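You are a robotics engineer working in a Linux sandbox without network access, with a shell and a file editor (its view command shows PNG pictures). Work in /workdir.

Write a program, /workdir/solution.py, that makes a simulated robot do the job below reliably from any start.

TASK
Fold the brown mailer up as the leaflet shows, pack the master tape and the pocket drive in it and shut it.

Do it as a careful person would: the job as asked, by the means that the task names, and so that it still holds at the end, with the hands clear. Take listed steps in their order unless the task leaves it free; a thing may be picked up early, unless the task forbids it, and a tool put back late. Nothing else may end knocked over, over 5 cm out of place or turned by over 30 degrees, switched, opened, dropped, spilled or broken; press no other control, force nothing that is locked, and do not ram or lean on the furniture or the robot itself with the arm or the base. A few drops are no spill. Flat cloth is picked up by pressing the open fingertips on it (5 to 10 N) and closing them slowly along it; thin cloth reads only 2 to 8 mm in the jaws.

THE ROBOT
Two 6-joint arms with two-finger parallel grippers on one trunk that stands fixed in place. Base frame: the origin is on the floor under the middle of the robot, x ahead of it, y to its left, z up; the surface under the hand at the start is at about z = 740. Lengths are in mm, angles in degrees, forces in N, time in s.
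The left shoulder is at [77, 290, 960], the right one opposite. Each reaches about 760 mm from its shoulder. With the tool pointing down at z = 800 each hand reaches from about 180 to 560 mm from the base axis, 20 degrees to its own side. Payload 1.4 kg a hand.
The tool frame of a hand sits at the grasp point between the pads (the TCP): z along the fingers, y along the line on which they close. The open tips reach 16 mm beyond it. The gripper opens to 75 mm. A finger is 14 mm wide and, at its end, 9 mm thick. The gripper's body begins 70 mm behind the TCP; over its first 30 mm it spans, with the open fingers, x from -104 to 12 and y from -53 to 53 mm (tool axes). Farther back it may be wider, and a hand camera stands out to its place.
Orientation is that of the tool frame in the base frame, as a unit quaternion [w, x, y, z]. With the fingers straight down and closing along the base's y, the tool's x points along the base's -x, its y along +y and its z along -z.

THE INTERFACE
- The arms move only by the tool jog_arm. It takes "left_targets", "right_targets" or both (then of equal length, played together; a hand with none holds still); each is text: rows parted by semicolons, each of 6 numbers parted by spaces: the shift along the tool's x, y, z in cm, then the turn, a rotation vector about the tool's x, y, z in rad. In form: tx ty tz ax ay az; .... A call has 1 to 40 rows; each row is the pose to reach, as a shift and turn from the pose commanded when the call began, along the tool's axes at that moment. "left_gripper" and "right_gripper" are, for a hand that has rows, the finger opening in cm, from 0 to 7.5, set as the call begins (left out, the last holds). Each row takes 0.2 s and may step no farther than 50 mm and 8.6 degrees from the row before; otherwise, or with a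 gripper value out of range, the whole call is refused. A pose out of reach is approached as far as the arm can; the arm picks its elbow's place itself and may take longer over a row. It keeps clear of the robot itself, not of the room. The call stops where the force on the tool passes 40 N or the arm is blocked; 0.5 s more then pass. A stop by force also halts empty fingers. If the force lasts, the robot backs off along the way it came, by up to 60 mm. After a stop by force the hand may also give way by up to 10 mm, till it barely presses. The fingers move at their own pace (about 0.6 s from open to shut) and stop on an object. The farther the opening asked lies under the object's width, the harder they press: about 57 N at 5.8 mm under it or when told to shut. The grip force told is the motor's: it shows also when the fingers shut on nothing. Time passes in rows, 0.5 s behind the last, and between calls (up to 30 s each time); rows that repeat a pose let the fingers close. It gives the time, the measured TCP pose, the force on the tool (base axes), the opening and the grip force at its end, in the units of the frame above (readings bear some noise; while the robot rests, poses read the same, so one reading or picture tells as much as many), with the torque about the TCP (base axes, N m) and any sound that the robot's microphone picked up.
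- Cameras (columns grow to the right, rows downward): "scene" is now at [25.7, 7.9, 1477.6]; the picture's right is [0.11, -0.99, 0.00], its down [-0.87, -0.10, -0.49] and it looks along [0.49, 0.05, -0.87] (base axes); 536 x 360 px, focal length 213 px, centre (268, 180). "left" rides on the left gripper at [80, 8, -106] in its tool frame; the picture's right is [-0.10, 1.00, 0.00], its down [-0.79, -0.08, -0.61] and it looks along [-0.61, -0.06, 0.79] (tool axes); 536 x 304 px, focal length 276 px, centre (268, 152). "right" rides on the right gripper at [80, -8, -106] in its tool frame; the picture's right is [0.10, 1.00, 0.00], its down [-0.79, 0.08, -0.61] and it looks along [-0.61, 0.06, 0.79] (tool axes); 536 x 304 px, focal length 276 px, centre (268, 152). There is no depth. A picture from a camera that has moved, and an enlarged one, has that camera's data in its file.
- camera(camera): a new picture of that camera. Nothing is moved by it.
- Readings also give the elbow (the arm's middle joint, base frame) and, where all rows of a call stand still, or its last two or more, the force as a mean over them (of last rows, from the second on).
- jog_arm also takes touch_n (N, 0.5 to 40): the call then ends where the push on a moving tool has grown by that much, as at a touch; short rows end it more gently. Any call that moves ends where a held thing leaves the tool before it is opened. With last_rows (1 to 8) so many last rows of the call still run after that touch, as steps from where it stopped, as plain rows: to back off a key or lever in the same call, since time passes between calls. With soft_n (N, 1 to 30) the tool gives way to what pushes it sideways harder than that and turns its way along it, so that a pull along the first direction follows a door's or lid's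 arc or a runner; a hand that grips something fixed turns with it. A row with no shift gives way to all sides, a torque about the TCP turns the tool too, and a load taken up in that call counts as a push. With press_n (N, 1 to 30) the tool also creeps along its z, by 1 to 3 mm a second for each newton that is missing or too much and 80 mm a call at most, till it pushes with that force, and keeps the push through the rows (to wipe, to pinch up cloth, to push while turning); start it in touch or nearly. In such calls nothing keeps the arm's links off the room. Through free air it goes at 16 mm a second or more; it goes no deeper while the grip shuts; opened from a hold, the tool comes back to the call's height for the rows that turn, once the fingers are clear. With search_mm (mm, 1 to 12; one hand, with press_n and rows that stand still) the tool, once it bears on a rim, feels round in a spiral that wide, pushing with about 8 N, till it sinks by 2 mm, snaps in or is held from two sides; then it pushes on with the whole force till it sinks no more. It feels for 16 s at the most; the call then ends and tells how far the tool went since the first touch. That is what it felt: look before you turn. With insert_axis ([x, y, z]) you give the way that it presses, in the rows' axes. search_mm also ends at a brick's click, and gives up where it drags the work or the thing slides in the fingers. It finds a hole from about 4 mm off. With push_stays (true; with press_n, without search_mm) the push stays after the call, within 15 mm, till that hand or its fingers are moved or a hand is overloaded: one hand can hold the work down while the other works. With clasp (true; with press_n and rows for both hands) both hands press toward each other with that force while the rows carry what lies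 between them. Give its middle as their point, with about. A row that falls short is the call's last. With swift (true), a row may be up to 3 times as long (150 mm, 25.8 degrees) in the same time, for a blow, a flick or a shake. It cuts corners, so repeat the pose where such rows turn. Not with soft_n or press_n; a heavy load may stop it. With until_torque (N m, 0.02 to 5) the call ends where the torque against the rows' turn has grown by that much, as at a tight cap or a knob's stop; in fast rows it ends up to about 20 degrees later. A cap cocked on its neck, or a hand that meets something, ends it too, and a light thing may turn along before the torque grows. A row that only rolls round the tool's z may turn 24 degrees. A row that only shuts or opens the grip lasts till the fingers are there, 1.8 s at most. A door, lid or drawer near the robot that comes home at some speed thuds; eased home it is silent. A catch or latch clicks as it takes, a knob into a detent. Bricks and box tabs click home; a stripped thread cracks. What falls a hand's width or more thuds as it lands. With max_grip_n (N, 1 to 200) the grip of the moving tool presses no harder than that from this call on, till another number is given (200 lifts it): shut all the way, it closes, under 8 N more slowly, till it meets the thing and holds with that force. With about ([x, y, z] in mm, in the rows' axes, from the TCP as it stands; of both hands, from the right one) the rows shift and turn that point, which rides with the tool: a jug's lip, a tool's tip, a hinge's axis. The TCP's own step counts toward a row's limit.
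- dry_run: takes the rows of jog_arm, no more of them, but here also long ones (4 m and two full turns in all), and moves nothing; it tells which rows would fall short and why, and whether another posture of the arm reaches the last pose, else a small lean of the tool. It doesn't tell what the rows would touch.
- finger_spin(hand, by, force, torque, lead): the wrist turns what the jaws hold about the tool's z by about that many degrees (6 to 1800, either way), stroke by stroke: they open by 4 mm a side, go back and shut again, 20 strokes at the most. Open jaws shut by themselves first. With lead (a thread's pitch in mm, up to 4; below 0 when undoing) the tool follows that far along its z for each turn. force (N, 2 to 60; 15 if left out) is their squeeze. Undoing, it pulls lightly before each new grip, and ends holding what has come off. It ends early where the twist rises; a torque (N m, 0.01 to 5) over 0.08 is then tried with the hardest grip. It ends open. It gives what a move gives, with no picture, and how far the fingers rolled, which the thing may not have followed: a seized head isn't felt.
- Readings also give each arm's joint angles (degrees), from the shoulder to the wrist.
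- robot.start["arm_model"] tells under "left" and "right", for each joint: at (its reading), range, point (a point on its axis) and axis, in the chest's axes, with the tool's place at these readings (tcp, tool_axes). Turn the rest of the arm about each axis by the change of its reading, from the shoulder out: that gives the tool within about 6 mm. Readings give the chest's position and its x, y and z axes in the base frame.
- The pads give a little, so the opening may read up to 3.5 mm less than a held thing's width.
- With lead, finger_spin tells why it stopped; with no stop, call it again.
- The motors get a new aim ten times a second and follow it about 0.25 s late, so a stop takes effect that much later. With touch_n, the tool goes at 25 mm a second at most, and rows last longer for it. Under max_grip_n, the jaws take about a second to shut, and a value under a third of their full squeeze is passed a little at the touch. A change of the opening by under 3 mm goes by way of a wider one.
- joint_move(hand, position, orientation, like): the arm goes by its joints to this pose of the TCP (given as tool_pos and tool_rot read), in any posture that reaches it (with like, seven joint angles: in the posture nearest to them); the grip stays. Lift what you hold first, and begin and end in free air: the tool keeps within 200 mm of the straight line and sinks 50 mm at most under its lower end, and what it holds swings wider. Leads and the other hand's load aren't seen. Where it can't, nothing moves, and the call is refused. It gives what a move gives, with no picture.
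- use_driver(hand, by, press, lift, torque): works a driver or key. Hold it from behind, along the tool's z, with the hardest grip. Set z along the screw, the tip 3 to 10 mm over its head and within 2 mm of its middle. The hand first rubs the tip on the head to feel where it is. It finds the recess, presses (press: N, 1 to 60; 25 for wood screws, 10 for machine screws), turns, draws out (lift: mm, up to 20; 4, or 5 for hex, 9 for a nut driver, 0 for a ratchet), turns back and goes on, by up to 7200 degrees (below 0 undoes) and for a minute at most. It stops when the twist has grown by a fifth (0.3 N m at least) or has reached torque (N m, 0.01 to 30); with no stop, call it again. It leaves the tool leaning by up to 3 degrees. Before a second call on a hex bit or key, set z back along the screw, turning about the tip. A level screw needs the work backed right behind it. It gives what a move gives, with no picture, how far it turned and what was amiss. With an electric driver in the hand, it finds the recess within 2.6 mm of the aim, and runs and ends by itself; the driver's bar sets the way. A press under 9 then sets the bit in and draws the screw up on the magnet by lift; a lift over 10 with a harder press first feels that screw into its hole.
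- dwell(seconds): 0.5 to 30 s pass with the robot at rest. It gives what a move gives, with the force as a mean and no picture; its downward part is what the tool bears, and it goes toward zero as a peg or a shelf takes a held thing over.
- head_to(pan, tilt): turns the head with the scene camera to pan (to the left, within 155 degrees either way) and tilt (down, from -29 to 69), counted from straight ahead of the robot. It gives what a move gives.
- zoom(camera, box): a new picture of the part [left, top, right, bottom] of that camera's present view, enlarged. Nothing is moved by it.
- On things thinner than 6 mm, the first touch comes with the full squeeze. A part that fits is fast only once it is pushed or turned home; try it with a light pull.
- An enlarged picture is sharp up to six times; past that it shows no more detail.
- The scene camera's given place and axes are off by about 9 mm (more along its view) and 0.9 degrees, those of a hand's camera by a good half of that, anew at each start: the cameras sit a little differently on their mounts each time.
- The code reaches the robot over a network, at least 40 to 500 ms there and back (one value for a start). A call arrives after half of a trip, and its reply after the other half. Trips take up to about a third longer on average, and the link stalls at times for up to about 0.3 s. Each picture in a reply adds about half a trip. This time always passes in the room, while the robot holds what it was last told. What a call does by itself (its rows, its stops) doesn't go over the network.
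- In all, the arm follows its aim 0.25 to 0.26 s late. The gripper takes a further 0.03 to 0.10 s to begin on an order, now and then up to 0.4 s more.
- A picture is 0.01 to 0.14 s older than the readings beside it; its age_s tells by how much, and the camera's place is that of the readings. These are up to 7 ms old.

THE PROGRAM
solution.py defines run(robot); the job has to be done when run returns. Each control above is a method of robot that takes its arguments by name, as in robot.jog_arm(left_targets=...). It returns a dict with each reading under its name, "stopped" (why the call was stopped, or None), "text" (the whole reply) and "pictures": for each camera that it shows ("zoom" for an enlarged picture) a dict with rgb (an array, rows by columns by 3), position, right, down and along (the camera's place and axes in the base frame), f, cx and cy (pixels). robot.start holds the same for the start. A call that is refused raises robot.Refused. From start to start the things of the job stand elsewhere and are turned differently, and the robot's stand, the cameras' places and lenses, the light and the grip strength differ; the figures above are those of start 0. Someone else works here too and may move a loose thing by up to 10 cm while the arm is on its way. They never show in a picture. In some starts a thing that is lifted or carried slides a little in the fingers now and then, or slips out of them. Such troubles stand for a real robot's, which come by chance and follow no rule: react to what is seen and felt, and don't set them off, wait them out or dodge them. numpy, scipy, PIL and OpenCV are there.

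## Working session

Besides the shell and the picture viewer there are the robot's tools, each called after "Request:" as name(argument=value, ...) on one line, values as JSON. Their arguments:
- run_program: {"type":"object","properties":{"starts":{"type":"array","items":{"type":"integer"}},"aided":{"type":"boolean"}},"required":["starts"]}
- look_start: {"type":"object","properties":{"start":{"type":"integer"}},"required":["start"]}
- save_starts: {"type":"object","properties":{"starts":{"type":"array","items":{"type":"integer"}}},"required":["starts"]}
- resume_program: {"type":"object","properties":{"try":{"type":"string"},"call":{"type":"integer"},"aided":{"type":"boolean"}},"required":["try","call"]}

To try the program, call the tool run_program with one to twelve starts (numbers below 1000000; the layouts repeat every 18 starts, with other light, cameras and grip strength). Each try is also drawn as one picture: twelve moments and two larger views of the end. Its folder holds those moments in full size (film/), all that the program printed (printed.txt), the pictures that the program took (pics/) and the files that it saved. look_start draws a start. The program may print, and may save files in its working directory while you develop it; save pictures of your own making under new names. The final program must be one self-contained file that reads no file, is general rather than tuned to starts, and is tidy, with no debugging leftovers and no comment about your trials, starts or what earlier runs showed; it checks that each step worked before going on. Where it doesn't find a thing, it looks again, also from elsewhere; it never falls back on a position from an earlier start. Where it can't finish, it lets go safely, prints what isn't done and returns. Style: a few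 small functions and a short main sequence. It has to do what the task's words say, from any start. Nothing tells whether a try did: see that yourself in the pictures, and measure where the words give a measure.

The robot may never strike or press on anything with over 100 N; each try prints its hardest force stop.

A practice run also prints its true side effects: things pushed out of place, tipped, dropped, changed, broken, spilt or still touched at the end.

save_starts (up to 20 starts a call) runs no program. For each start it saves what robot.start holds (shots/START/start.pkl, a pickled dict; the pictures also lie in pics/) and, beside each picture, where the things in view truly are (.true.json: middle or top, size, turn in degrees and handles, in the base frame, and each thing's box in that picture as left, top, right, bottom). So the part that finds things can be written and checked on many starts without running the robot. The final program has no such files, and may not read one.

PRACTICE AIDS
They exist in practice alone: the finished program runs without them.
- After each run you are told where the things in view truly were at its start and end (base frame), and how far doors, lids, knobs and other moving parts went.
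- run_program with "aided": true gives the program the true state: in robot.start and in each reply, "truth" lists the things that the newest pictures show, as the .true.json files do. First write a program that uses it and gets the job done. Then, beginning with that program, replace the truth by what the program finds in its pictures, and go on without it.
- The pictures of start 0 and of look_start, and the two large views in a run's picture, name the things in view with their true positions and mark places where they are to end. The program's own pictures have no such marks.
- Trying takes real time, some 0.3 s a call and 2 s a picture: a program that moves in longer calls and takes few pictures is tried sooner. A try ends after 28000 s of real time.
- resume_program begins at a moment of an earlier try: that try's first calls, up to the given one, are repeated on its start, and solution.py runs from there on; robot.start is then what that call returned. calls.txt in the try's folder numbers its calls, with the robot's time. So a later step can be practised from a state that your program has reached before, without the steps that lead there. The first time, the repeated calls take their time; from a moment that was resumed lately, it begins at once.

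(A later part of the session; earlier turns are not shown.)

```bash
cd /workdir; for s in 2 4; do echo "== $s"; grep -A1 "short by\|STOPPED" runs/048_start$s/log.txt | cut -c1-230; done; for s in 0 2 4 5 8 11; do echo "== $s"; grep "^places\|^room\|^lift\|^rest\|FAILED\|^dragged\|^slid" runs/048_start$s/log.txt | cut -c1-62 | awk '{printf "%s | ", $0} END {print ""}' | sed 's/  */ /g; s/box \[//g; s/ 74[0-9]\]//g; s/#[0-9]* t=[0-9]* //g'; done; cat loc/guard.py | cut -c1-250
```

```text
== 2
  TEXT#49 left hand out of reach, approached as far as the arm can: row 19 (row 19: the arm would meet the robot's body; short by 14.0 mm and 3.0 degrees)
dragged   #49 t=106 box [354  59 741] -109/0  R [171.6  33.9   0.3] F [ 2.5  1.1 -3.3] op 0.4 L [-66.1 -75.4   5.6] F [  6.1   0.6 -12.5] op 0.0
== 4
  TEXT#112 left hand out of reach, approached as far as the arm can: row 11 (row 11: the arm would meet the other arm; short by 4.0 mm and 0.0 degrees)
lift      #112 t=308 box [347   9 741] -50/0 bw=3 L [-84.7 129.3 100.2] F [ 0.8 -0.3  5. ] op 0.0 R [-19.4   5.2   2.1] F [ -0.    4.1 -17.5] op 0.0
--
  TEXT#121 left hand out of reach, approached as far as the arm can: row 12 (row 12: the arm would meet the other arm; short by 13.0 mm and 1.0 degrees)
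lift      #121 t=326 box [347   9 741] -50/0 bw=37 L [-89.2 158.  105.1] F [ 2.1 -5.6  3.4] op 0.0 R [-19.4   5.2   2. ] F [ -0.    4.1 -17.5] op 0.0
== 0
places [367.1 49.3 740.8] [386. 25. 740.8] [386. 25. 74 | slid pocket drive 476 83 -16/0 R [ 85.1 | slid master tape 476 83 -16/0 R [ -11.3 | dragged 431 3 -27/0 R [ 10.2 -92.1 | dragged 401 1 -35/0 R [ 38.8 -88.9 | dragged 378 3 -44/0 R [ 62.8 -71.9 | room [array([10.5]), array([11.9])] [True, True] | lift 378 3 -44/0 fw=42 R [ 32.4 -1 | rest 379 3 -44/0 fw=85 l=0 llw=0 R | lift 379 3 -44/0 bw=2 L [-83.5 118 | lift 379 3 -44/0 bw=9 L [-80.1 121 | rest 372 -4 -40/0 bw=75 l=1 llw=19 | 
== 2
places [372.1 9.3 740.5] [386. 25. 740.5] [386. 25. 74 | slid master tape 425 170 -146/0 R [354.5 3 | dragged 354 59 -109/0 R [171.6 33.9 | dragged 356 25 -73/0 R [124.5 -6.8 | dragged 371 11 -51/0 R [101. -30. 3. | room [array([15.5]), array([85.])] [True, False] | lift 372 11 -51/0 fw=48 R [ 28.8 -98 | rest 372 11 -51/0 fw=85 l=0 llw=0 R | lift 372 11 -51/0 bw=3 L [-83.5 119. | lift 372 11 -51/0 bw=41 L [-88.7 15 | rest 371 11 -50/0 bw=77 l=1 llw=21 | 
== 4
places [347.1 9.3 740.9] [386. 25. 740.9] [386. 25. 74 | slid pocket drive 279 92 -73/0 R [ 438.1 | dragged 347 9 -50/0 R [137.9 3.8 - | room [array([83.5]), array([15.5])] [False, True] | lift 347 9 -50/0 fw=46 R [ 32.8 -1 | rest 347 9 -50/0 fw=35 l=0 llw=0 R | rest 347 9 -50/0 fw=85 l=0 llw=0 R | lift 347 9 -50/0 bw=3 L [-84.7 129 | lift 347 9 -50/0 bw=37 L [-89.2 15 | rest 342 4 -47/0 bw=75 l=1 llw=22 | 
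== 5
places [367.1 9.3 740.7] [386. 25. 740.7] [386. 25. 74 | slid master tape 426 34 -124/0 R [386.3 | slid pocket drive 426 34 -124/0 R [193.2 | dragged 373 43 -88/0 R [138. 8.7 | dragged 377 24 -59/0 R [ 99.4 -30.2 | dragged 371 13 -48/0 R [ 71.2 -71.4 | room [array([15.5]), array([12.])] [True, True] | lift 371 12 -48/0 fw=50 R [ 28.3 -96 | rest 371 12 -48/0 fw=86 l=0 llw=0 R | lift 371 12 -48/0 bw=4 L [-84.7 120 | lift 371 12 -48/0 bw=42 L [-89.8 15 | rest 370 12 -47/0 bw=78 l=1 llw=24 | 
== 8
places [367.1 9.3 740.3] [386. 25. 740.3] [386. 25. 74 | slid pocket drive 328 -68 -126/0 R [201.2 | slid master tape 328 -68 -126/0 R [238.7 | dragged 341 26 -84/0 R [95. 95.1 4.3 | dragged 369 14 -51/0 R [116.5 -13.7 | room [array([116.5]), array([12.5])] [True, True] | lift 370 14 -51/0 fw=45 R [ 29. -1 | rest 369 14 -51/0 fw=85 l=0 llw=0 R | lift 371 13 -51/0 bw=4 L [-84.9 117 | lift 371 13 -51/0 bw=42 L [-90.4 14 | rest 371 13 -51/0 bw=77 l=1 llw=27 | 
== 11
places [367.1 19.3 740.6] [381. 25. 740.6] [381. 25. 74 | slid master tape 358 9 -103/0 R [258.5 1 | slid pocket drive 358 9 -103/0 R [347.2 | dragged 375 21 -67/0 R [120.5 5.2 | dragged 374 13 -49/0 R [ 82.8 -72.2 | room [array([14.5]), array([7.5])] [True, True] | lift 375 13 -49/0 fw=45 R [ 29.6 -1 | rest 375 13 -49/0 fw=86 l=0 llw=0 R | lift 375 13 -49/0 bw=2 L [-83.1 117 | lift 375 13 -49/0 bw=9 L [-80.1 123 | rest 373 12 -48/0 bw=78 l=1 llw=18 | 
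"""Model of the robot's self-collision guard (commanded poses)."""
import numpy as np
_n=1500; _i=np.arange(_n)+.5; _z=1-2*_i/_n; _a=np.pi*(1+5**.5)*_i
DIRS=np.c_[np.sqrt(1-_z*_z)*np.cos(_a),np.sqrt(1-_z*_z)*np.sin(_a),_z].astype('f')
GP={'px': 33.0, 'py': 55.0, 'pz': 87.0, 'cx': 63.0, 'cy': 27.0, 'mr': 26.0, 'j5r': 39.0, 'j5l': 49.0, 'j4r': 23.0, 'j4l': 42.0, 'j4a': 74.0, 'j4b': 63.0, 'br': 37.0, 'fo': -7.0, 'fr': 36.0, 'cam': 14.0, 'cz': 90.0, 'm': -4.0}
def gparts(k,q,side,P=GP,op=0):
    from sim import boxv,cylv,rot
    R=np.eye(3);t=np.zeros(3);L=[]
    for pt,ax,a in zip(k.pt,k.ax,q-k.at):
        r=rot(ax,a); t=t+R@(pt-r@pt); R=R@r; L.append((R,t))
    W=lambda i,V:np.array(V)@L[i][0].T+L[i][1]; T=lambda V:W(5,np.array(V,float)@k.R0.T+k.tcp); o=op/2
    return {'carr':T(boxv(-44-P['cx'],-44+P['cx'],-P['cy']-o,P['cy']+o,-95,-P['cz'])),'plate':T(boxv(-44-P['px'],-44+P['px'],-P['py'],P['py'],-100,-P['pz'])),
     'motor':T(cylv((-44,0,-100),(-44,0,-195),P['mr'])),'cam':T(boxv(85-P['cam'],85+P['cam'],8*side-P['cam'],8*side+P['cam'],-116-P['cam'],-116+P['cam'])),'stalk':T(boxv(0,75,8*side-5,8*side+5,-125,-115)),
     'fore':W(2,cylv(k.pt[2]+np.cross(k.ax[2],(k.pt[3]-k.pt[2])/252)*P['fo'],k.pt[3],P['fr'])),'j4':W(3,cylv(k.pt[3]-k.ax[3]*P['j4a'],k.pt[3]+k.ax[3]*P['j4b'],P['j4r'])),
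     'j5':W(3,np.r_[cylv(k.pt[4],k.pt[4]-k.ax[4]*P['j5l']*np.sign(k.ax[4]@(k.pt[5]-k.pt[4])),P['j5r']),cylv(k.pt[3]-k.ax[3]*P['j4l'],k.pt[3]+k.ax[3]*P['j4l'],P['br'])])}
def gdist(kin,ql,qr,P=GP,ops=(0,0)):
    A=gparts(kin['left'],ql,1,P,ops[0]);B=gparts(kin['right'],qr,-1,P,ops[1])
    a=np.array([(v.astype('f')@DIRS.T).min(0) for v in A.values()]);b=np.array([(v.astype('f')@DIRS.T).max(0) for v in B.values()])
    D=(a[:,None]-b[None]).max(2); i,j=np.unravel_index(D.argmin(),D.shape)
    from sim import boxv
    best=(float(D[i,j])-P['m'],list(A)[i]+'/'+list(B)[j]); D2=np.r_[DIRS,np.eye(3),-np.eye(3)].astype('f'); bd=(boxv(-100,159,-320,320,794,878)@D2.T).max(0)
    for h,S in(('L',A),('R',B)):
        for n,v in S.items(): best=min(best,(float(((v.astype('f')@D2.T).min(0)-bd).max()),h+n+'/body'))
    return best
```

```bash
cd /workdir; wc -l src/*.py; cat dev/mk.sh; cat dev/m17.py
```

```text
  273 src/a_core.py
   96 src/b_model.py
  160 src/c_see.py
  108 src/d_table.py
  243 src/m_job.py
   62 src/n_step.py
   85 src/o_place.py
  178 src/o_things.py
  258 src/p_fold.py
  124 src/p_lid.py
  113 src/x_dev.py
 1700 total
#!/bin/bash
# usage: dev/mk.sh main.py [RUN MARK]  (development build with truth helpers; STATE = the mark of that run)
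cd /workdir; (cat src/a_core.py src/b_model.py src/c_see.py src/d_table.py dev/model.py src/m_job.py src/x_dev.py src/n_step.py src/o_*.py src/p_*.py
if [ -n "$2" ]; then python3 -c "
import pickle,glob,sys
f=sorted(glob.glob('runs/$2*/marks.pkl'))[-1]; s=pickle.load(open(f,'rb'))['$3']; print('STATE =',repr(s)); print('resume',f,s[1]['calls'][1],file=sys.stderr)"; else echo "STATE = None"; fi
cat "$1") > solution.py
python3 dev/names.py
def main(job):
    clear_space(job)
    place_blank(job)
    mark(job, 'placed')
    fold_walls(job)
    place_tray(job)
    pack(job)
    mark(job, 'packed')
    close_up_lid(job)
    job.hands.dwell(10); look(job); report(job, 'end', 'fw bw l tf llw rlw'); shot(job, rad=110)
```

```bash
cd /workdir; cat src/a_core.py
```

```text
"""Fold the brown mailer, pack the master tape and the pocket drive, and shut it.

Lengths are in mm, angles in degrees and forces in N. The mailer's frame has its origin on the table
under the middle of its floor, X along its length, Y toward the lid and Z up. A side is +1 (right) or -1.
"""
import re
from contextlib import suppress

import cv2
import numpy as np
from scipy.spatial.transform import Rotation

X, Y, Z = np.eye(3)
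NAME = {1: 'right', -1: 'left'}
STIFFNESS = np.array([80, 80, 80, 10, 10, 10.])  # of the joints, N m per rad
FLEX = .055  # a loaded link gives way by this share of its joint's trail, and the readings don't show it
CUBE = np.mgrid[-1:2:2, -1:2:2, -1:2:2].reshape(3, -1).T
JOINTS = [0, 1, 3, 4, 5, 6]  # the third of the seven readings is no real joint
TIP = 16.  # the fingertips lie this far beyond the TCP


class Failed(Exception):
    """A step did not work and can't be put right."""


def vec(*values):
    return np.array(values, float)


def turn(axis, degrees=None):
    """The rotation about an axis, or the one given by a rotation vector in rad."""
    axis = np.asarray(axis, float)
    return cv2.Rodrigues(axis if degrees is None else axis * np.radians(degrees))[0]


def rotvec(R):
    return Rotation.from_matrix(R).as_rotvec()


def wrap(degrees):
    return (degrees + 180) % 360 - 180


def sin(degrees):
    return np.sin(np.radians(degrees))


def cos(degrees):
    return np.cos(np.radians(degrees))


def hand(side, out=0, near=0, roll=0):
    """A hand pointing down with its camera toward the mailer's front, then rolled (camera outward)
    and leant outward and toward the front."""
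    lean = turn(np.radians([near, side * out, 0]))
    return lean @ turn(Z, side * roll) @ np.array([-Y, -X, -Z]).T


class Frame:
    """A place and a rotation."""

    def __init__(self, p=(0, 0, 0), R=np.eye(3)):
        self.p, self.R = np.array(p, float), np.array(R, float)

    def __call__(self, points):
        return np.asarray(points, float) @ self.R.T + self.p

    def __matmul__(self, other):
        return Frame(self(other.p), self.R @ other.R)

    def inverse(self):
        return Frame(-self.R.T @ self.p, self.R.T)

    def toward(self, other, share):
        return Frame(self.p + (other.p - self.p) * share, self.R @ turn(rotvec(self.R.T @ other.R) * share))

    def gap(self, other):
        return np.linalg.norm(self.p - other.p), np.degrees(np.linalg.norm(rotvec(self.R.T @ other.R)))

    @property
    def yaw(self):
        return np.degrees(np.arctan2(self.R[1, 0], self.R[0, 0]))


class Arm:
    """One arm's kinematics. Its poses are those of the point between the fingertips."""

    def __init__(self, side, reading, model):
        self.side, self.name = side, NAME[side]
        chest = Frame(reading['chest position'], np.array(reading['chest axes']).T)
        self.at = np.radians(model['at'])[JOINTS]
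        self.limits = np.radians(np.add(model['range'], (.5, -.5)))[JOINTS].T
        self.points = chest(model['point'])[JOINTS]
        axes = (np.array(model['axis']) @ chest.R.T)[JOINTS]
        self.axes = axes / np.linalg.norm(axes, axis=1)[:, None]
        tool = Rotation.from_matrix(np.array(model['tool_axes']).T).as_matrix()
        self.home = chest @ Frame(model['tcp'], tool) @ Frame(TIP * Z)
        self.offset = np.zeros(6)  # from the joints' readings to their true angles
        self.shift = np.zeros(3)  # from where the arm is told to stand to where it does
        self.mount = Frame()  # from where the hand's camera is told to sit to where it does
        self.read(reading)
        self.settle()

    def read(self, reading):
        w, x, y, z = reading[self.name + '_tool_rot']
        self.pose = Frame(reading[self.name + '_tool_pos'], Rotation.from_quat([x, y, z, w]).as_matrix()) @ Frame(TIP * Z)
        self.q = self.solve(self.pose, np.radians(reading[self.name + '_joint angles'])[JOINTS])[0]
        self.opening = reading[self.name + '_opening']

    def settle(self):
        """Takes the present pose as what the motors were last told."""
        self.sent = self.pose
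        self.aim, self.push = self.true_pose(), np.zeros(3)

    def links(self, q):
        """The pose at these joint angles, and a point and the axis of each joint."""
        link, points, axes = Frame(), [], []
        for point, axis, angle in zip(self.points, self.axes, q - self.at):
            points.append(link(point))
            axes.append(link.R @ axis)
            R = turn(axis * angle)
            link = link @ Frame(point - R @ point, R)
        return link @ self.home, np.array(points), np.array(axes)

    def forward(self, q):
        """The pose and the Jacobian at these joint angles."""
        pose, points, axes = self.links(q)
        return pose, np.vstack([np.cross(axes, pose.p - points).T, axes.T])

    def solve(self, pose, q):
        """The joint angles near q for a pose, and by how much they miss it. At a joint's limit the hand's rotation gives way first."""
        weight = vec(1, 1, 1, 40, 40, 40)
        for _ in range(40):
            now, J = self.forward(q)
            miss, J = weight * np.r_[pose.p - now.p, rotvec(pose.R @ now.R.T)], J * weight[:, None]
            for _ in range(2):
                step = np.linalg.solve(J.T @ J + (4 + 20 * np.linalg.norm(miss)) * np.eye(6), J.T @ miss)
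                J = J * ~((q <= self.limits[0]) & (step < 0) | (q >= self.limits[1]) & (step > 0))
            q = np.clip(q + step, *self.limits)
            if np.abs(step).max() < 1e-4:
                break
        return q, np.linalg.norm(miss)

    def loaded(self, pose, push, q):
        """What to tell the soft joints so that they push with a force at a true pose."""
        q, miss = self.solve(Frame(-self.shift) @ pose, q)
        trail = self.forward(q)[1][:3].T @ push / 1000 / STIFFNESS
        return self.links(np.clip(q - self.offset + (1 + FLEX) * trail, *self.limits))[0], q, miss

    def trail(self):
        return self.solve(self.sent, self.q)[0] - self.q

    def force(self):
        """The force with which the fingertips push, from how far the joints trail."""
        weight = vec(1, 1, 1, 6, 6, 6)
        lever = self.forward(self.q)[1][:3].T * weight[:, None] / 1000
        return np.linalg.lstsq(lever, STIFFNESS * self.trail() * weight, rcond=None)[0]

    def true_pose(self):
        return Frame(self.shift) @ self.links(self.q + self.offset - FLEX * self.trail())[0]

    def fingers(self):
        """Points whose hulls cover the fingers and the palm."""
        pose = self.true_pose()
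        corners = (7, -6, 8), (7, 8, 8), (-12, -6, 6), (-12, 8, 6), (16, -6, -75), (16, 32, -75), (-70, -6, -60), (-70, 32, -60)
        return [pose([(x, side * (self.opening / 2 + y), z) for x, y, z in corners]) for side in NAME] \
            + [pose((-45, 0, -88) + CUBE * (60, 75, 12))]

    def parts(self):
        """Points whose hulls cover the whole arm."""
        pose, joints = self.true_pose(), self.links(self.q + self.offset)[1] + self.shift
        rods = [(joints[1], joints[2], 48), (joints[2], joints[3], 40), (joints[3], joints[4], 48),
                (joints[4], pose((-44, 0, -120)), 36), (pose((0, 0, -135)), pose((85, 0, -128)), 18)]
        return self.fingers() + [np.r_[a + CUBE * radius, b + CUBE * radius] for a, b, radius in rods]


def at(point, R, push=(0, 0, 0)):
    """A waypoint: where the fingertips go, how the hand stands and with what force it pushes."""
    return Frame(point, R), np.array(push, float)


class Hands:
    """Moves both arms along waypoints."""

    def __init__(self, robot):
        self.robot = robot
        self.arm = {side: Arm(side, robot.start, robot.start['arm_model'][name]) for side, name in NAME.items()}
        self.clicks = 0
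        self.lost = True  # whether the motors' aim may differ from what they were last told

    def note(self, reply):
        if 'left_tool_pos' in reply:
            for arm in self.arm.values():
                arm.read(reply)
        self.clicks += 'click' in reply['text']
        return reply

    def plan(self, arm, way, frame, speed):
        """Rows (told pose, meant pose, force) through the waypoints."""
        rows, q, last, last_push, told = [], arm.q, arm.aim, arm.push, arm.sent
        for pose, push in way:
            pose, push = frame @ pose, frame.R @ push
            shift, angle = last.gap(pose)
            count = max(shift / (speed / 5), angle / 6.5, np.linalg.norm(push - last_push) / 5, .1)
            for share in np.linspace(0, 1, int(np.ceil(count)) + 1)[1:]:
                meant, force = last.toward(pose, share), last_push + (push - last_push) * share
                before, (target, q, miss) = q, arm.loaded(meant, force, q)
                self.check(arm, q, miss)
                shift, angle = told.gap(target)
                parts = int(max(shift / 42, angle / 8, np.abs(q - before).max() / .16)) + 1
                rows += [(told.toward(target, (i + 1) / parts), meant, force) for i in range(parts)]
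                told = target
            last, last_push = pose, push
        return rows

    def check(self, arm, q, miss):
        if miss > 25:
            raise Failed('a pose is out of reach of the %s hand' % arm.name)

    def move(self, ways, frame=Frame(), speed=100, grip=None, **options):
        """Takes the hands through their waypoints together."""
        rows = {side: self.plan(self.arm[side], way, frame, speed) for side, way in ways.items()}
        count = max(len(r) for r in rows.values())
        rows = {side: [r[i * len(r) // count] for i in range(count)] for side, r in rows.items()}
        for first in range(0, count, 40):
            call = dict(options)
            for side in rows:
                arm = self.arm[side]
                steps = [(arm.sent @ Frame(-TIP * Z)).inverse() @ row[0] @ Frame(-TIP * Z) for row in rows[side][first:first + 40]]
                call[arm.name + '_targets'] = '; '.join('%.3f %.3f %.3f %.5f %.5f %.5f' % (*s.p / 10, *rotvec(s.R)) for s in steps)
                if grip is not None:
                    call[arm.name + '_gripper'] = float(np.clip(grip, 0, 75)) / 10
            reply = self.note(self.robot.jog_arm(**call))
            short = max(map(float, re.findall(r'short by ([\d.]+) mm', reply['text'])), default=0)
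            self.lost |= short > 0
            for side in rows:
                arm = self.arm[side]
                arm.sent, arm.aim, arm.push = rows[side][first:first + 40][-1]
            if reply['stopped']:
                return self.go_on(reply['stopped'], {side: own[first:] for side, own in rows.items()}, speed)
            if short > 15:
                raise Failed('a move fell short')

    def go_on(self, why, rows, speed):
        """After a stop both arms go slack. A move that stopped only because card slid from the fingers is taken up again."""
        ways = {side: [(arm.aim, arm.push)] for side, arm in self.arm.items()}
        for arm in self.arm.values():
            arm.settle()
        self.lost = True
        row = re.search(r'row (\d+).*left the tool', why)
        if not row:
            raise Failed('a move was stopped')
        self.move({**ways, **{side: [r[1:] for r in own[int(row[1]) - 1:]] for side, own in rows.items()}}, speed=speed)

    def grip(self, side, opening, force=200):
        """Opens or shuts the fingers while the hand stands still, and gives the opening that they come to."""
        reply = self.note(self.robot.jog_arm(**{NAME[side] + '_targets': '0 0 0 0 0 0', NAME[side] + '_gripper': opening / 10}, max_grip_n=force))
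        if reply['stopped']:
            self.go_on(reply['stopped'], {}, 100)
        return self.arm[side].opening

    def dwell(self, seconds):
        self.note(self.robot.dwell(seconds=seconds))

    def recover(self):
        """Tells both arms anew where to be, in the base frame. They must be in free air."""
        for arm in self.arm.values() if self.lost else ():
            tcp = arm.sent @ Frame(-TIP * Z)
            x, y, z, w = Rotation.from_matrix(tcp.R).as_quat().tolist()
            like = np.insert(np.degrees(arm.q), 2, 0).tolist()
            with suppress(self.robot.Refused):
                self.note(self.robot.joint_move(hand=arm.name, position=tcp.p.tolist(), orientation=[w, x, y, z], like=like))
        self.lost = False
```

```bash
cd /workdir; cat src/b_model.py src/c_see.py
```

```text
def flip(points, sx=1, sy=1):
    return [(x * sx, y * sy) for x, y in points]


def whole(half):
    return half + flip(half, -1)[::-1]


def blank():
    """Each panel of the mailer: its parent, a point of its crease, the crease's axis and its flat outline."""
    ear = [(80, 55), (123, 55), (127, 59), (127, 94), (102, 109), (80, 110.4)]
    wing = [(72, 115), (79, 116), (90, 120.5), (99, 126.5), (107, 134), (116, 145), (124, 157), (124, 187.5), (72, 205.5)]
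    notch = [(11 * cos(a), 11 * sin(a) - 112.3) for a in (0, 30, 60, 90)]
    panels = {'floor': (None, (0, 0), X, whole([(80, -51.5), (83.3, -51.5), (83.3, 51.5), (80, 51.5)])),
              'front wall': ('floor', (0, -51.5), -X, whole([(80, -51.5), (80, -112.3)] + notch)),
              'back wall': ('floor', (0, 51.5), X, whole([(80, 51.5), (80, 112.3)])),
              'lid': ('back wall', (0, 112.3), X, whole([(72, 112.3), (72, 212.3)])),
              'tuck flap': ('lid', (0, 212.3), X, whole([(67.5, 212.3), (67.5, 251), (65.5, 259), (60, 265), (52, 267)]))}
    for side, name in NAME.items():
        for part, parent, outline in (
                ('front ear', 'front wall', flip(ear, 1, -1)), ('back ear', 'back wall', ear), ('lid wing', 'lid', wing),
                ('outer wall', 'floor', [(83.3, -51.5), (89, -53), (144.3, -53), (144.3, 53), (89, 53), (83.3, 51.5)]),
                ('wall top', name + ' outer wall', [(144.3, -49), (151.1, -49), (151.1, 49), (144.3, 49)]),
                ('inner wall', name + ' wall top', [(151.1, -49), (209.5, -45.5), (209.5, 45.5), (151.1, 49)])):
            panels[name + ' ' + part] = (parent, (side * outline[0][0], 0), -side * Y, flip(outline, side))
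    return panels


PANELS = blank()
SLOTS = [flip([(74, -11), (78.5, -11), (78.5, 11), (74, 11)], side) for side in NAME]
GRID = vec(220, 120)  # the flat blank is drawn in half millimetres from this far left and in front of the origin


def draw_blank():
    labels = np.full((800, 880), -1, np.int16)
    for label, outline in [*enumerate(p[3] for p in PANELS.values()), *((-1, slot) for slot in SLOTS)]:
        cv2.fillPoly(labels, [np.int32((outline + GRID) * 32)], label, shift=4)
    return labels


LABELS = draw_blank()


def panel_at(flat):
    """The number of the panel at each point of the flat blank, or -1."""
    u, v = np.clip(np.nan_to_num((flat[..., :2] + GRID) * 2 + .5), 0, (879, 799)).astype(int).T
    return LABELS[v, u].T


def along_outline(outline, step):
    """Points along an outline, with their outward normals."""
    outline = np.array(outline, float)
    outline = outline if cv2.contourArea(np.float32(outline), True) > 0 else outline[::-1]
    for a, b in zip(outline, np.roll(outline, -1, axis=0)):
        length = np.linalg.norm(b - a)
        count = round(length / step)
        for i in range(count):
            yield vec(*(a + (b - a) * (i + .5) / count), 0), vec(b[1] - a[1], a[0] - b[0], 0) / length


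def panel_edges():
    """Points round the panels: their panels, places, outward normals and the panels beyond them (-1 at a cut edge)."""
    edges = [(i, p, n, panel_at(p + 1.2 * n)) for i, panel in enumerate(PANELS.values()) for p, n in along_outline(panel[3], 4)]
    edges += [(0, p, -n, -1) for slot in SLOTS for p, n in along_outline(slot, 2.2)]
    return [np.array(column) for column in zip(*edges)]


EDGE_PANEL, EDGE_POINT, EDGE_NORMAL, EDGE_BEYOND = panel_edges()
CUT = EDGE_BEYOND < 0


def panel_frames(angle):
    """For each panel, the frame that takes its flat middle plane to its place in the folded mailer."""
    frames = {None: Frame(1.5 * Z)}
    for name, (parent, point, axis, _) in PANELS.items():
        R, point = turn(axis, angle.get(name, 0)), vec(*point, 0)
        frames[name] = frames[parent] @ Frame(point - R @ point, R)
    return {name: frames[name] for name in PANELS}


def corners(angle):
    return np.concatenate([frame(np.insert(PANELS[name][3], 2, 0, axis=1)) for name, frame in panel_frames(angle).items()])


def hidden(points, eye, frames):
    """Which of the points a panel hides from the eye."""
    behind = np.zeros(len(points), bool)
    for label, frame in enumerate(frames):
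        start, end = frame.inverse()(eye), frame.inverse()(points)
        for height in (-1.2, 1.2):
            share = (start[2] - height) / (start[2] - end[:, 2] + 1e-9)
            behind |= (share > 0) & (share < 1) & (panel_at(start + share[:, None] * (end - start)) == label) \
                & ((1 - share) * np.linalg.norm(end - start, axis=1) > 1.5)
    return behind


class Picture:
    """A camera's picture and the camera's place as it is told."""

    def __init__(self, data):
        self.rgb = np.float32(data['rgb'])
        axes = np.array([data['right'], data['down'], data['along']], float).T
        self.camera = Frame(data['position'], Rotation.from_matrix(axes).as_matrix())
        self.f, self.centre = data['f'], vec(data['cx'], data['cy']) - .5
        self.free = np.ones(self.rgb.shape[:2], np.float32)  # 0 where the robot is in the way
        self.slopes = {}
        self.brown = np.log((self.rgb[..., 0] + 10) / (self.rgb[..., 2] + 10))  # low on the table, highest on upright card
        self.light = np.log(self.rgb.mean(axis=2) + 10)

    def project(self, points):
        """The pixels of points that are given in the camera's frame."""
        return self.centre + self.f * points[..., :2] / np.maximum(points[..., 2:], 10)

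    def seen(self, frames):
        return [self.camera.inverse() @ frame for frame in frames]

    def block(self, hulls):
        """Marks what lies behind these parts of the robot as hidden."""
        for points in map(self.camera.inverse(), hulls):
            if points[:, 2].min() > 15:
                cv2.fillConvexPoly(self.free, cv2.convexHull(np.int32(self.project(points))), 0)

    def on_plane(self, pixels, height):
        """Where the rays through these pixels meet a level plane."""
        rays = np.insert((pixels - self.centre) / self.f, 2, 1, axis=-1) @ self.camera.R.T
        return self.camera.p + rays * (height - self.camera.p[2]) / rays[..., 2:]

    def contrast(self, pixels, normals, blur):
        """How strongly the card's brown, or else its brightness, falls off at the pixels, along the normals."""
        if blur not in self.slopes:
            smooth = cv2.GaussianBlur(np.dstack([self.brown, .3 * self.light]), (0, 0), blur)
            self.slopes[blur] = [cv2.Sobel(smooth, -1, *order) * self.free[..., None] * blur / 3.2 for order in ((1, 0), (0, 1))]
        dx, dy = (sample(slope, pixels) for slope in self.slopes[blur])
        across, along = -dx * normals[..., :1] - dy * normals[..., 1:], dx * normals[..., 1:] - dy * normals[..., :1]
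        return np.tanh(np.maximum(across - .7 * np.abs(along), 0).max(axis=-1) / .25)


def sample(image, pixels):
    flat = np.float32(pixels).reshape(len(pixels), -1, 2)
    return cv2.remap(image, flat, None, cv2.INTER_LINEAR).reshape(pixels.shape[:-1] + image.shape[2:])


def nudge(values):
    """The frame for a shift in mm and a turn in degrees."""
    return Frame(values[:3], turn(np.radians(values[3:6])))


class Edges:
    """The points on the mailer's edges that a camera should see. The frames take the panels into the camera's frame."""

    def __init__(self, picture, frames):
        self.picture = picture
        eyes = np.array([frame.inverse().p for frame in frames])[EDGE_PANEL] - EDGE_POINT
        face, rim = 1.5 * np.sign(eyes[:, 2:]) * Z, CUT & ((eyes * EDGE_NORMAL).sum(axis=1) > 0)
        self.panel, self.point = EDGE_PANEL, EDGE_POINT + np.where(rim[:, None], -face, face)
        points = self.place(frames)
        pixels = picture.project(points)
        along, out = (picture.project(self.place(frames, step)) - pixels for step in (np.cross(EDGE_NORMAL, Z), EDGE_NORMAL))
        self.normal = along[:, ::-1] * (1, -1) / (np.linalg.norm(along, axis=1)[:, None] + 1e-9)
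        self.normal *= np.sign((self.normal * out).sum(axis=1))[:, None]
        axes = np.array([picture.camera.R @ frame.R[:, 2] for frame in frames])
        own, other = axes[EDGE_PANEL], axes[EDGE_BEYOND]
        outline = (other * (points @ picture.camera.R.T)).sum(axis=1) * face[:, 2] > 0
        crease = ((own * other).sum(axis=1) < .8) & (outline | (np.abs(own[:, 2]) < np.abs(other[:, 2]) - .3))
        self.keep((CUT | crease) & (points[:, 2] > 40) & (sample(picture.free, pixels) > .5) & ~hidden(points, np.zeros(3), frames)
                  & (np.linalg.norm(along, axis=1) * points[:, 2] > .35 * picture.f))

    def keep(self, chosen):
        self.panel, self.point, self.normal = self.panel[chosen], self.point[chosen], self.normal[chosen]

    def place(self, frames, step=0):
        R, p = np.array([f.R for f in frames]), np.array([f.p for f in frames])
        return np.einsum('nij,nj->ni', R[self.panel], self.point + step) + p[self.panel]

    def pixels(self, frames):
        return self.picture.project(self.place(frames))

    def score(self, frames, shifts, blur):
        """For each point and each shift of it in the picture, how well it lies on an edge."""
        return self.picture.contrast(self.pixels(frames)[:, None] + shifts, self.normal[:, None], blur)

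    def match(self, frames, reach):
        """Looks for the edges in the picture, across their run."""
        steps = np.linspace(-reach, reach, 49)
        score = self.score(frames, steps[:, None] * self.normal[:, None], max(.8, reach / 8))
        best = (score * (1 - .4 * (steps / reach) ** 2)).argmax(axis=1)
        self.found = self.pixels(frames) + steps[best, None] * self.normal
        self.weight = score[np.arange(len(best)), best] * (np.abs(steps[best]) < reach)

    def misses(self, frames):
        return ((self.pixels(frames) - self.found) * self.normal).sum(axis=1) * self.weight


def adjust(misses, values, spread, tolerance, trust=None):
    """Robust least squares, where each value is thought to lie within its spread of zero."""
    for _ in range(5):
        miss = misses(values)
        J = np.array([(misses(values + step) - miss) / .01 for step in np.eye(len(values)) * .01]).T
        weight = .3 / (1 + (miss / tolerance) ** 2) ** 2 / (trust or tolerance) ** 2
        values = values - np.linalg.solve(J.T * weight @ J + np.diag(spread ** -2.), J.T * weight @ miss + values / spread ** 2)
    return values


def fit(picture, frames_for, values, spread, reaches):
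    """Changes the values till the model lies on the picture's edges. Gives them, and the edges."""
    for reach in reaches:
        edges = Edges(picture, frames_for(values))
        if len(edges.panel) < 20:
            raise Failed('the mailer is out of sight')
        edges.match(frames_for(values), reach)
        values = adjust(lambda v: edges.misses(frames_for(v)), values, spread, reach / 3)
    return values, edges


def aim_camera(picture, frames, reach=44):
    """The turn of the camera, in degrees, that roughly lays the model on the picture."""
    shifts = np.mgrid[-reach:reach + 1:2, -reach:reach + 1:2].reshape(2, -1).T
    best = (-1, None)
    for roll in range(-6, 7, 2):
        rolled = [Frame(R=turn(Z, roll)) @ frame for frame in frames]
        score = Edges(picture, rolled).score(rolled, shifts, 3).sum(axis=0)
        u, v = np.degrees(shifts[score.argmax()] / picture.f) * .85
        best = max(best, (score.max(), (-v, u, roll)))
    return best[1]


def find_blank(picture, table):
    """The frame of the flat blank, from a search of the whole table."""
    grid = np.mgrid[50:800:4, -450:550:4].transpose(1, 2, 0)
    pixels = picture.project(picture.camera.inverse()(np.insert(grid, 2, table + 3, axis=2)))
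    smooth = cv2.GaussianBlur(sample(picture.brown, pixels), (0, 0), 1.2)
    free = cv2.erode(sample(picture.free, pixels), np.ones((5, 5)))
    slope = np.array([cv2.Sobel(smooth, -1, *order) * free for order in ((0, 1), (1, 0))])
    slope /= np.linalg.norm(slope, axis=0) + .2
    best = (-np.inf,)
    for yaw in range(0, 360, 3):
        kernel = np.zeros((2, 141, 141), np.float32)
        rows, columns, _ = np.int32(EDGE_POINT[CUT] @ turn(Z, yaw).T / 4 + 70.5).T
        for axis in (0, 1):
            np.add.at(kernel[axis], (rows, columns), -EDGE_NORMAL[CUT] @ turn(Z, yaw)[axis])
        score = sum(cv2.filter2D(slope[axis], -1, kernel[axis], borderType=cv2.BORDER_CONSTANT) for axis in (0, 1))
        best = max(best, (score.max(), *grid.reshape(-1, 2)[score.argmax()], yaw))
    return Frame((*best[1:3], table), turn(Z, best[3]))


def find_fingertips(pictures, guesses):
    """The pixels of the fingertips: the top of what is dark in all the pictures, near each guess."""
    bright = np.max([p.rgb.sum(axis=2) / np.median(p.rgb.sum(axis=2)) for p in pictures], axis=0)
    tips = []
    for u, v in np.int32(guesses) - 28:
        window = cv2.resize(bright[v:v + 56, u:u + 56], None, fx=4, fy=4)
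        rows, columns = np.nonzero(window < np.percentile(window, (3, 70)).mean())
        tips.append((u + (columns[rows <= rows.min() + 6].mean() + .5) / 4 - .5, v + rows.min() / 4 - .5))
    return np.array(tips)
```

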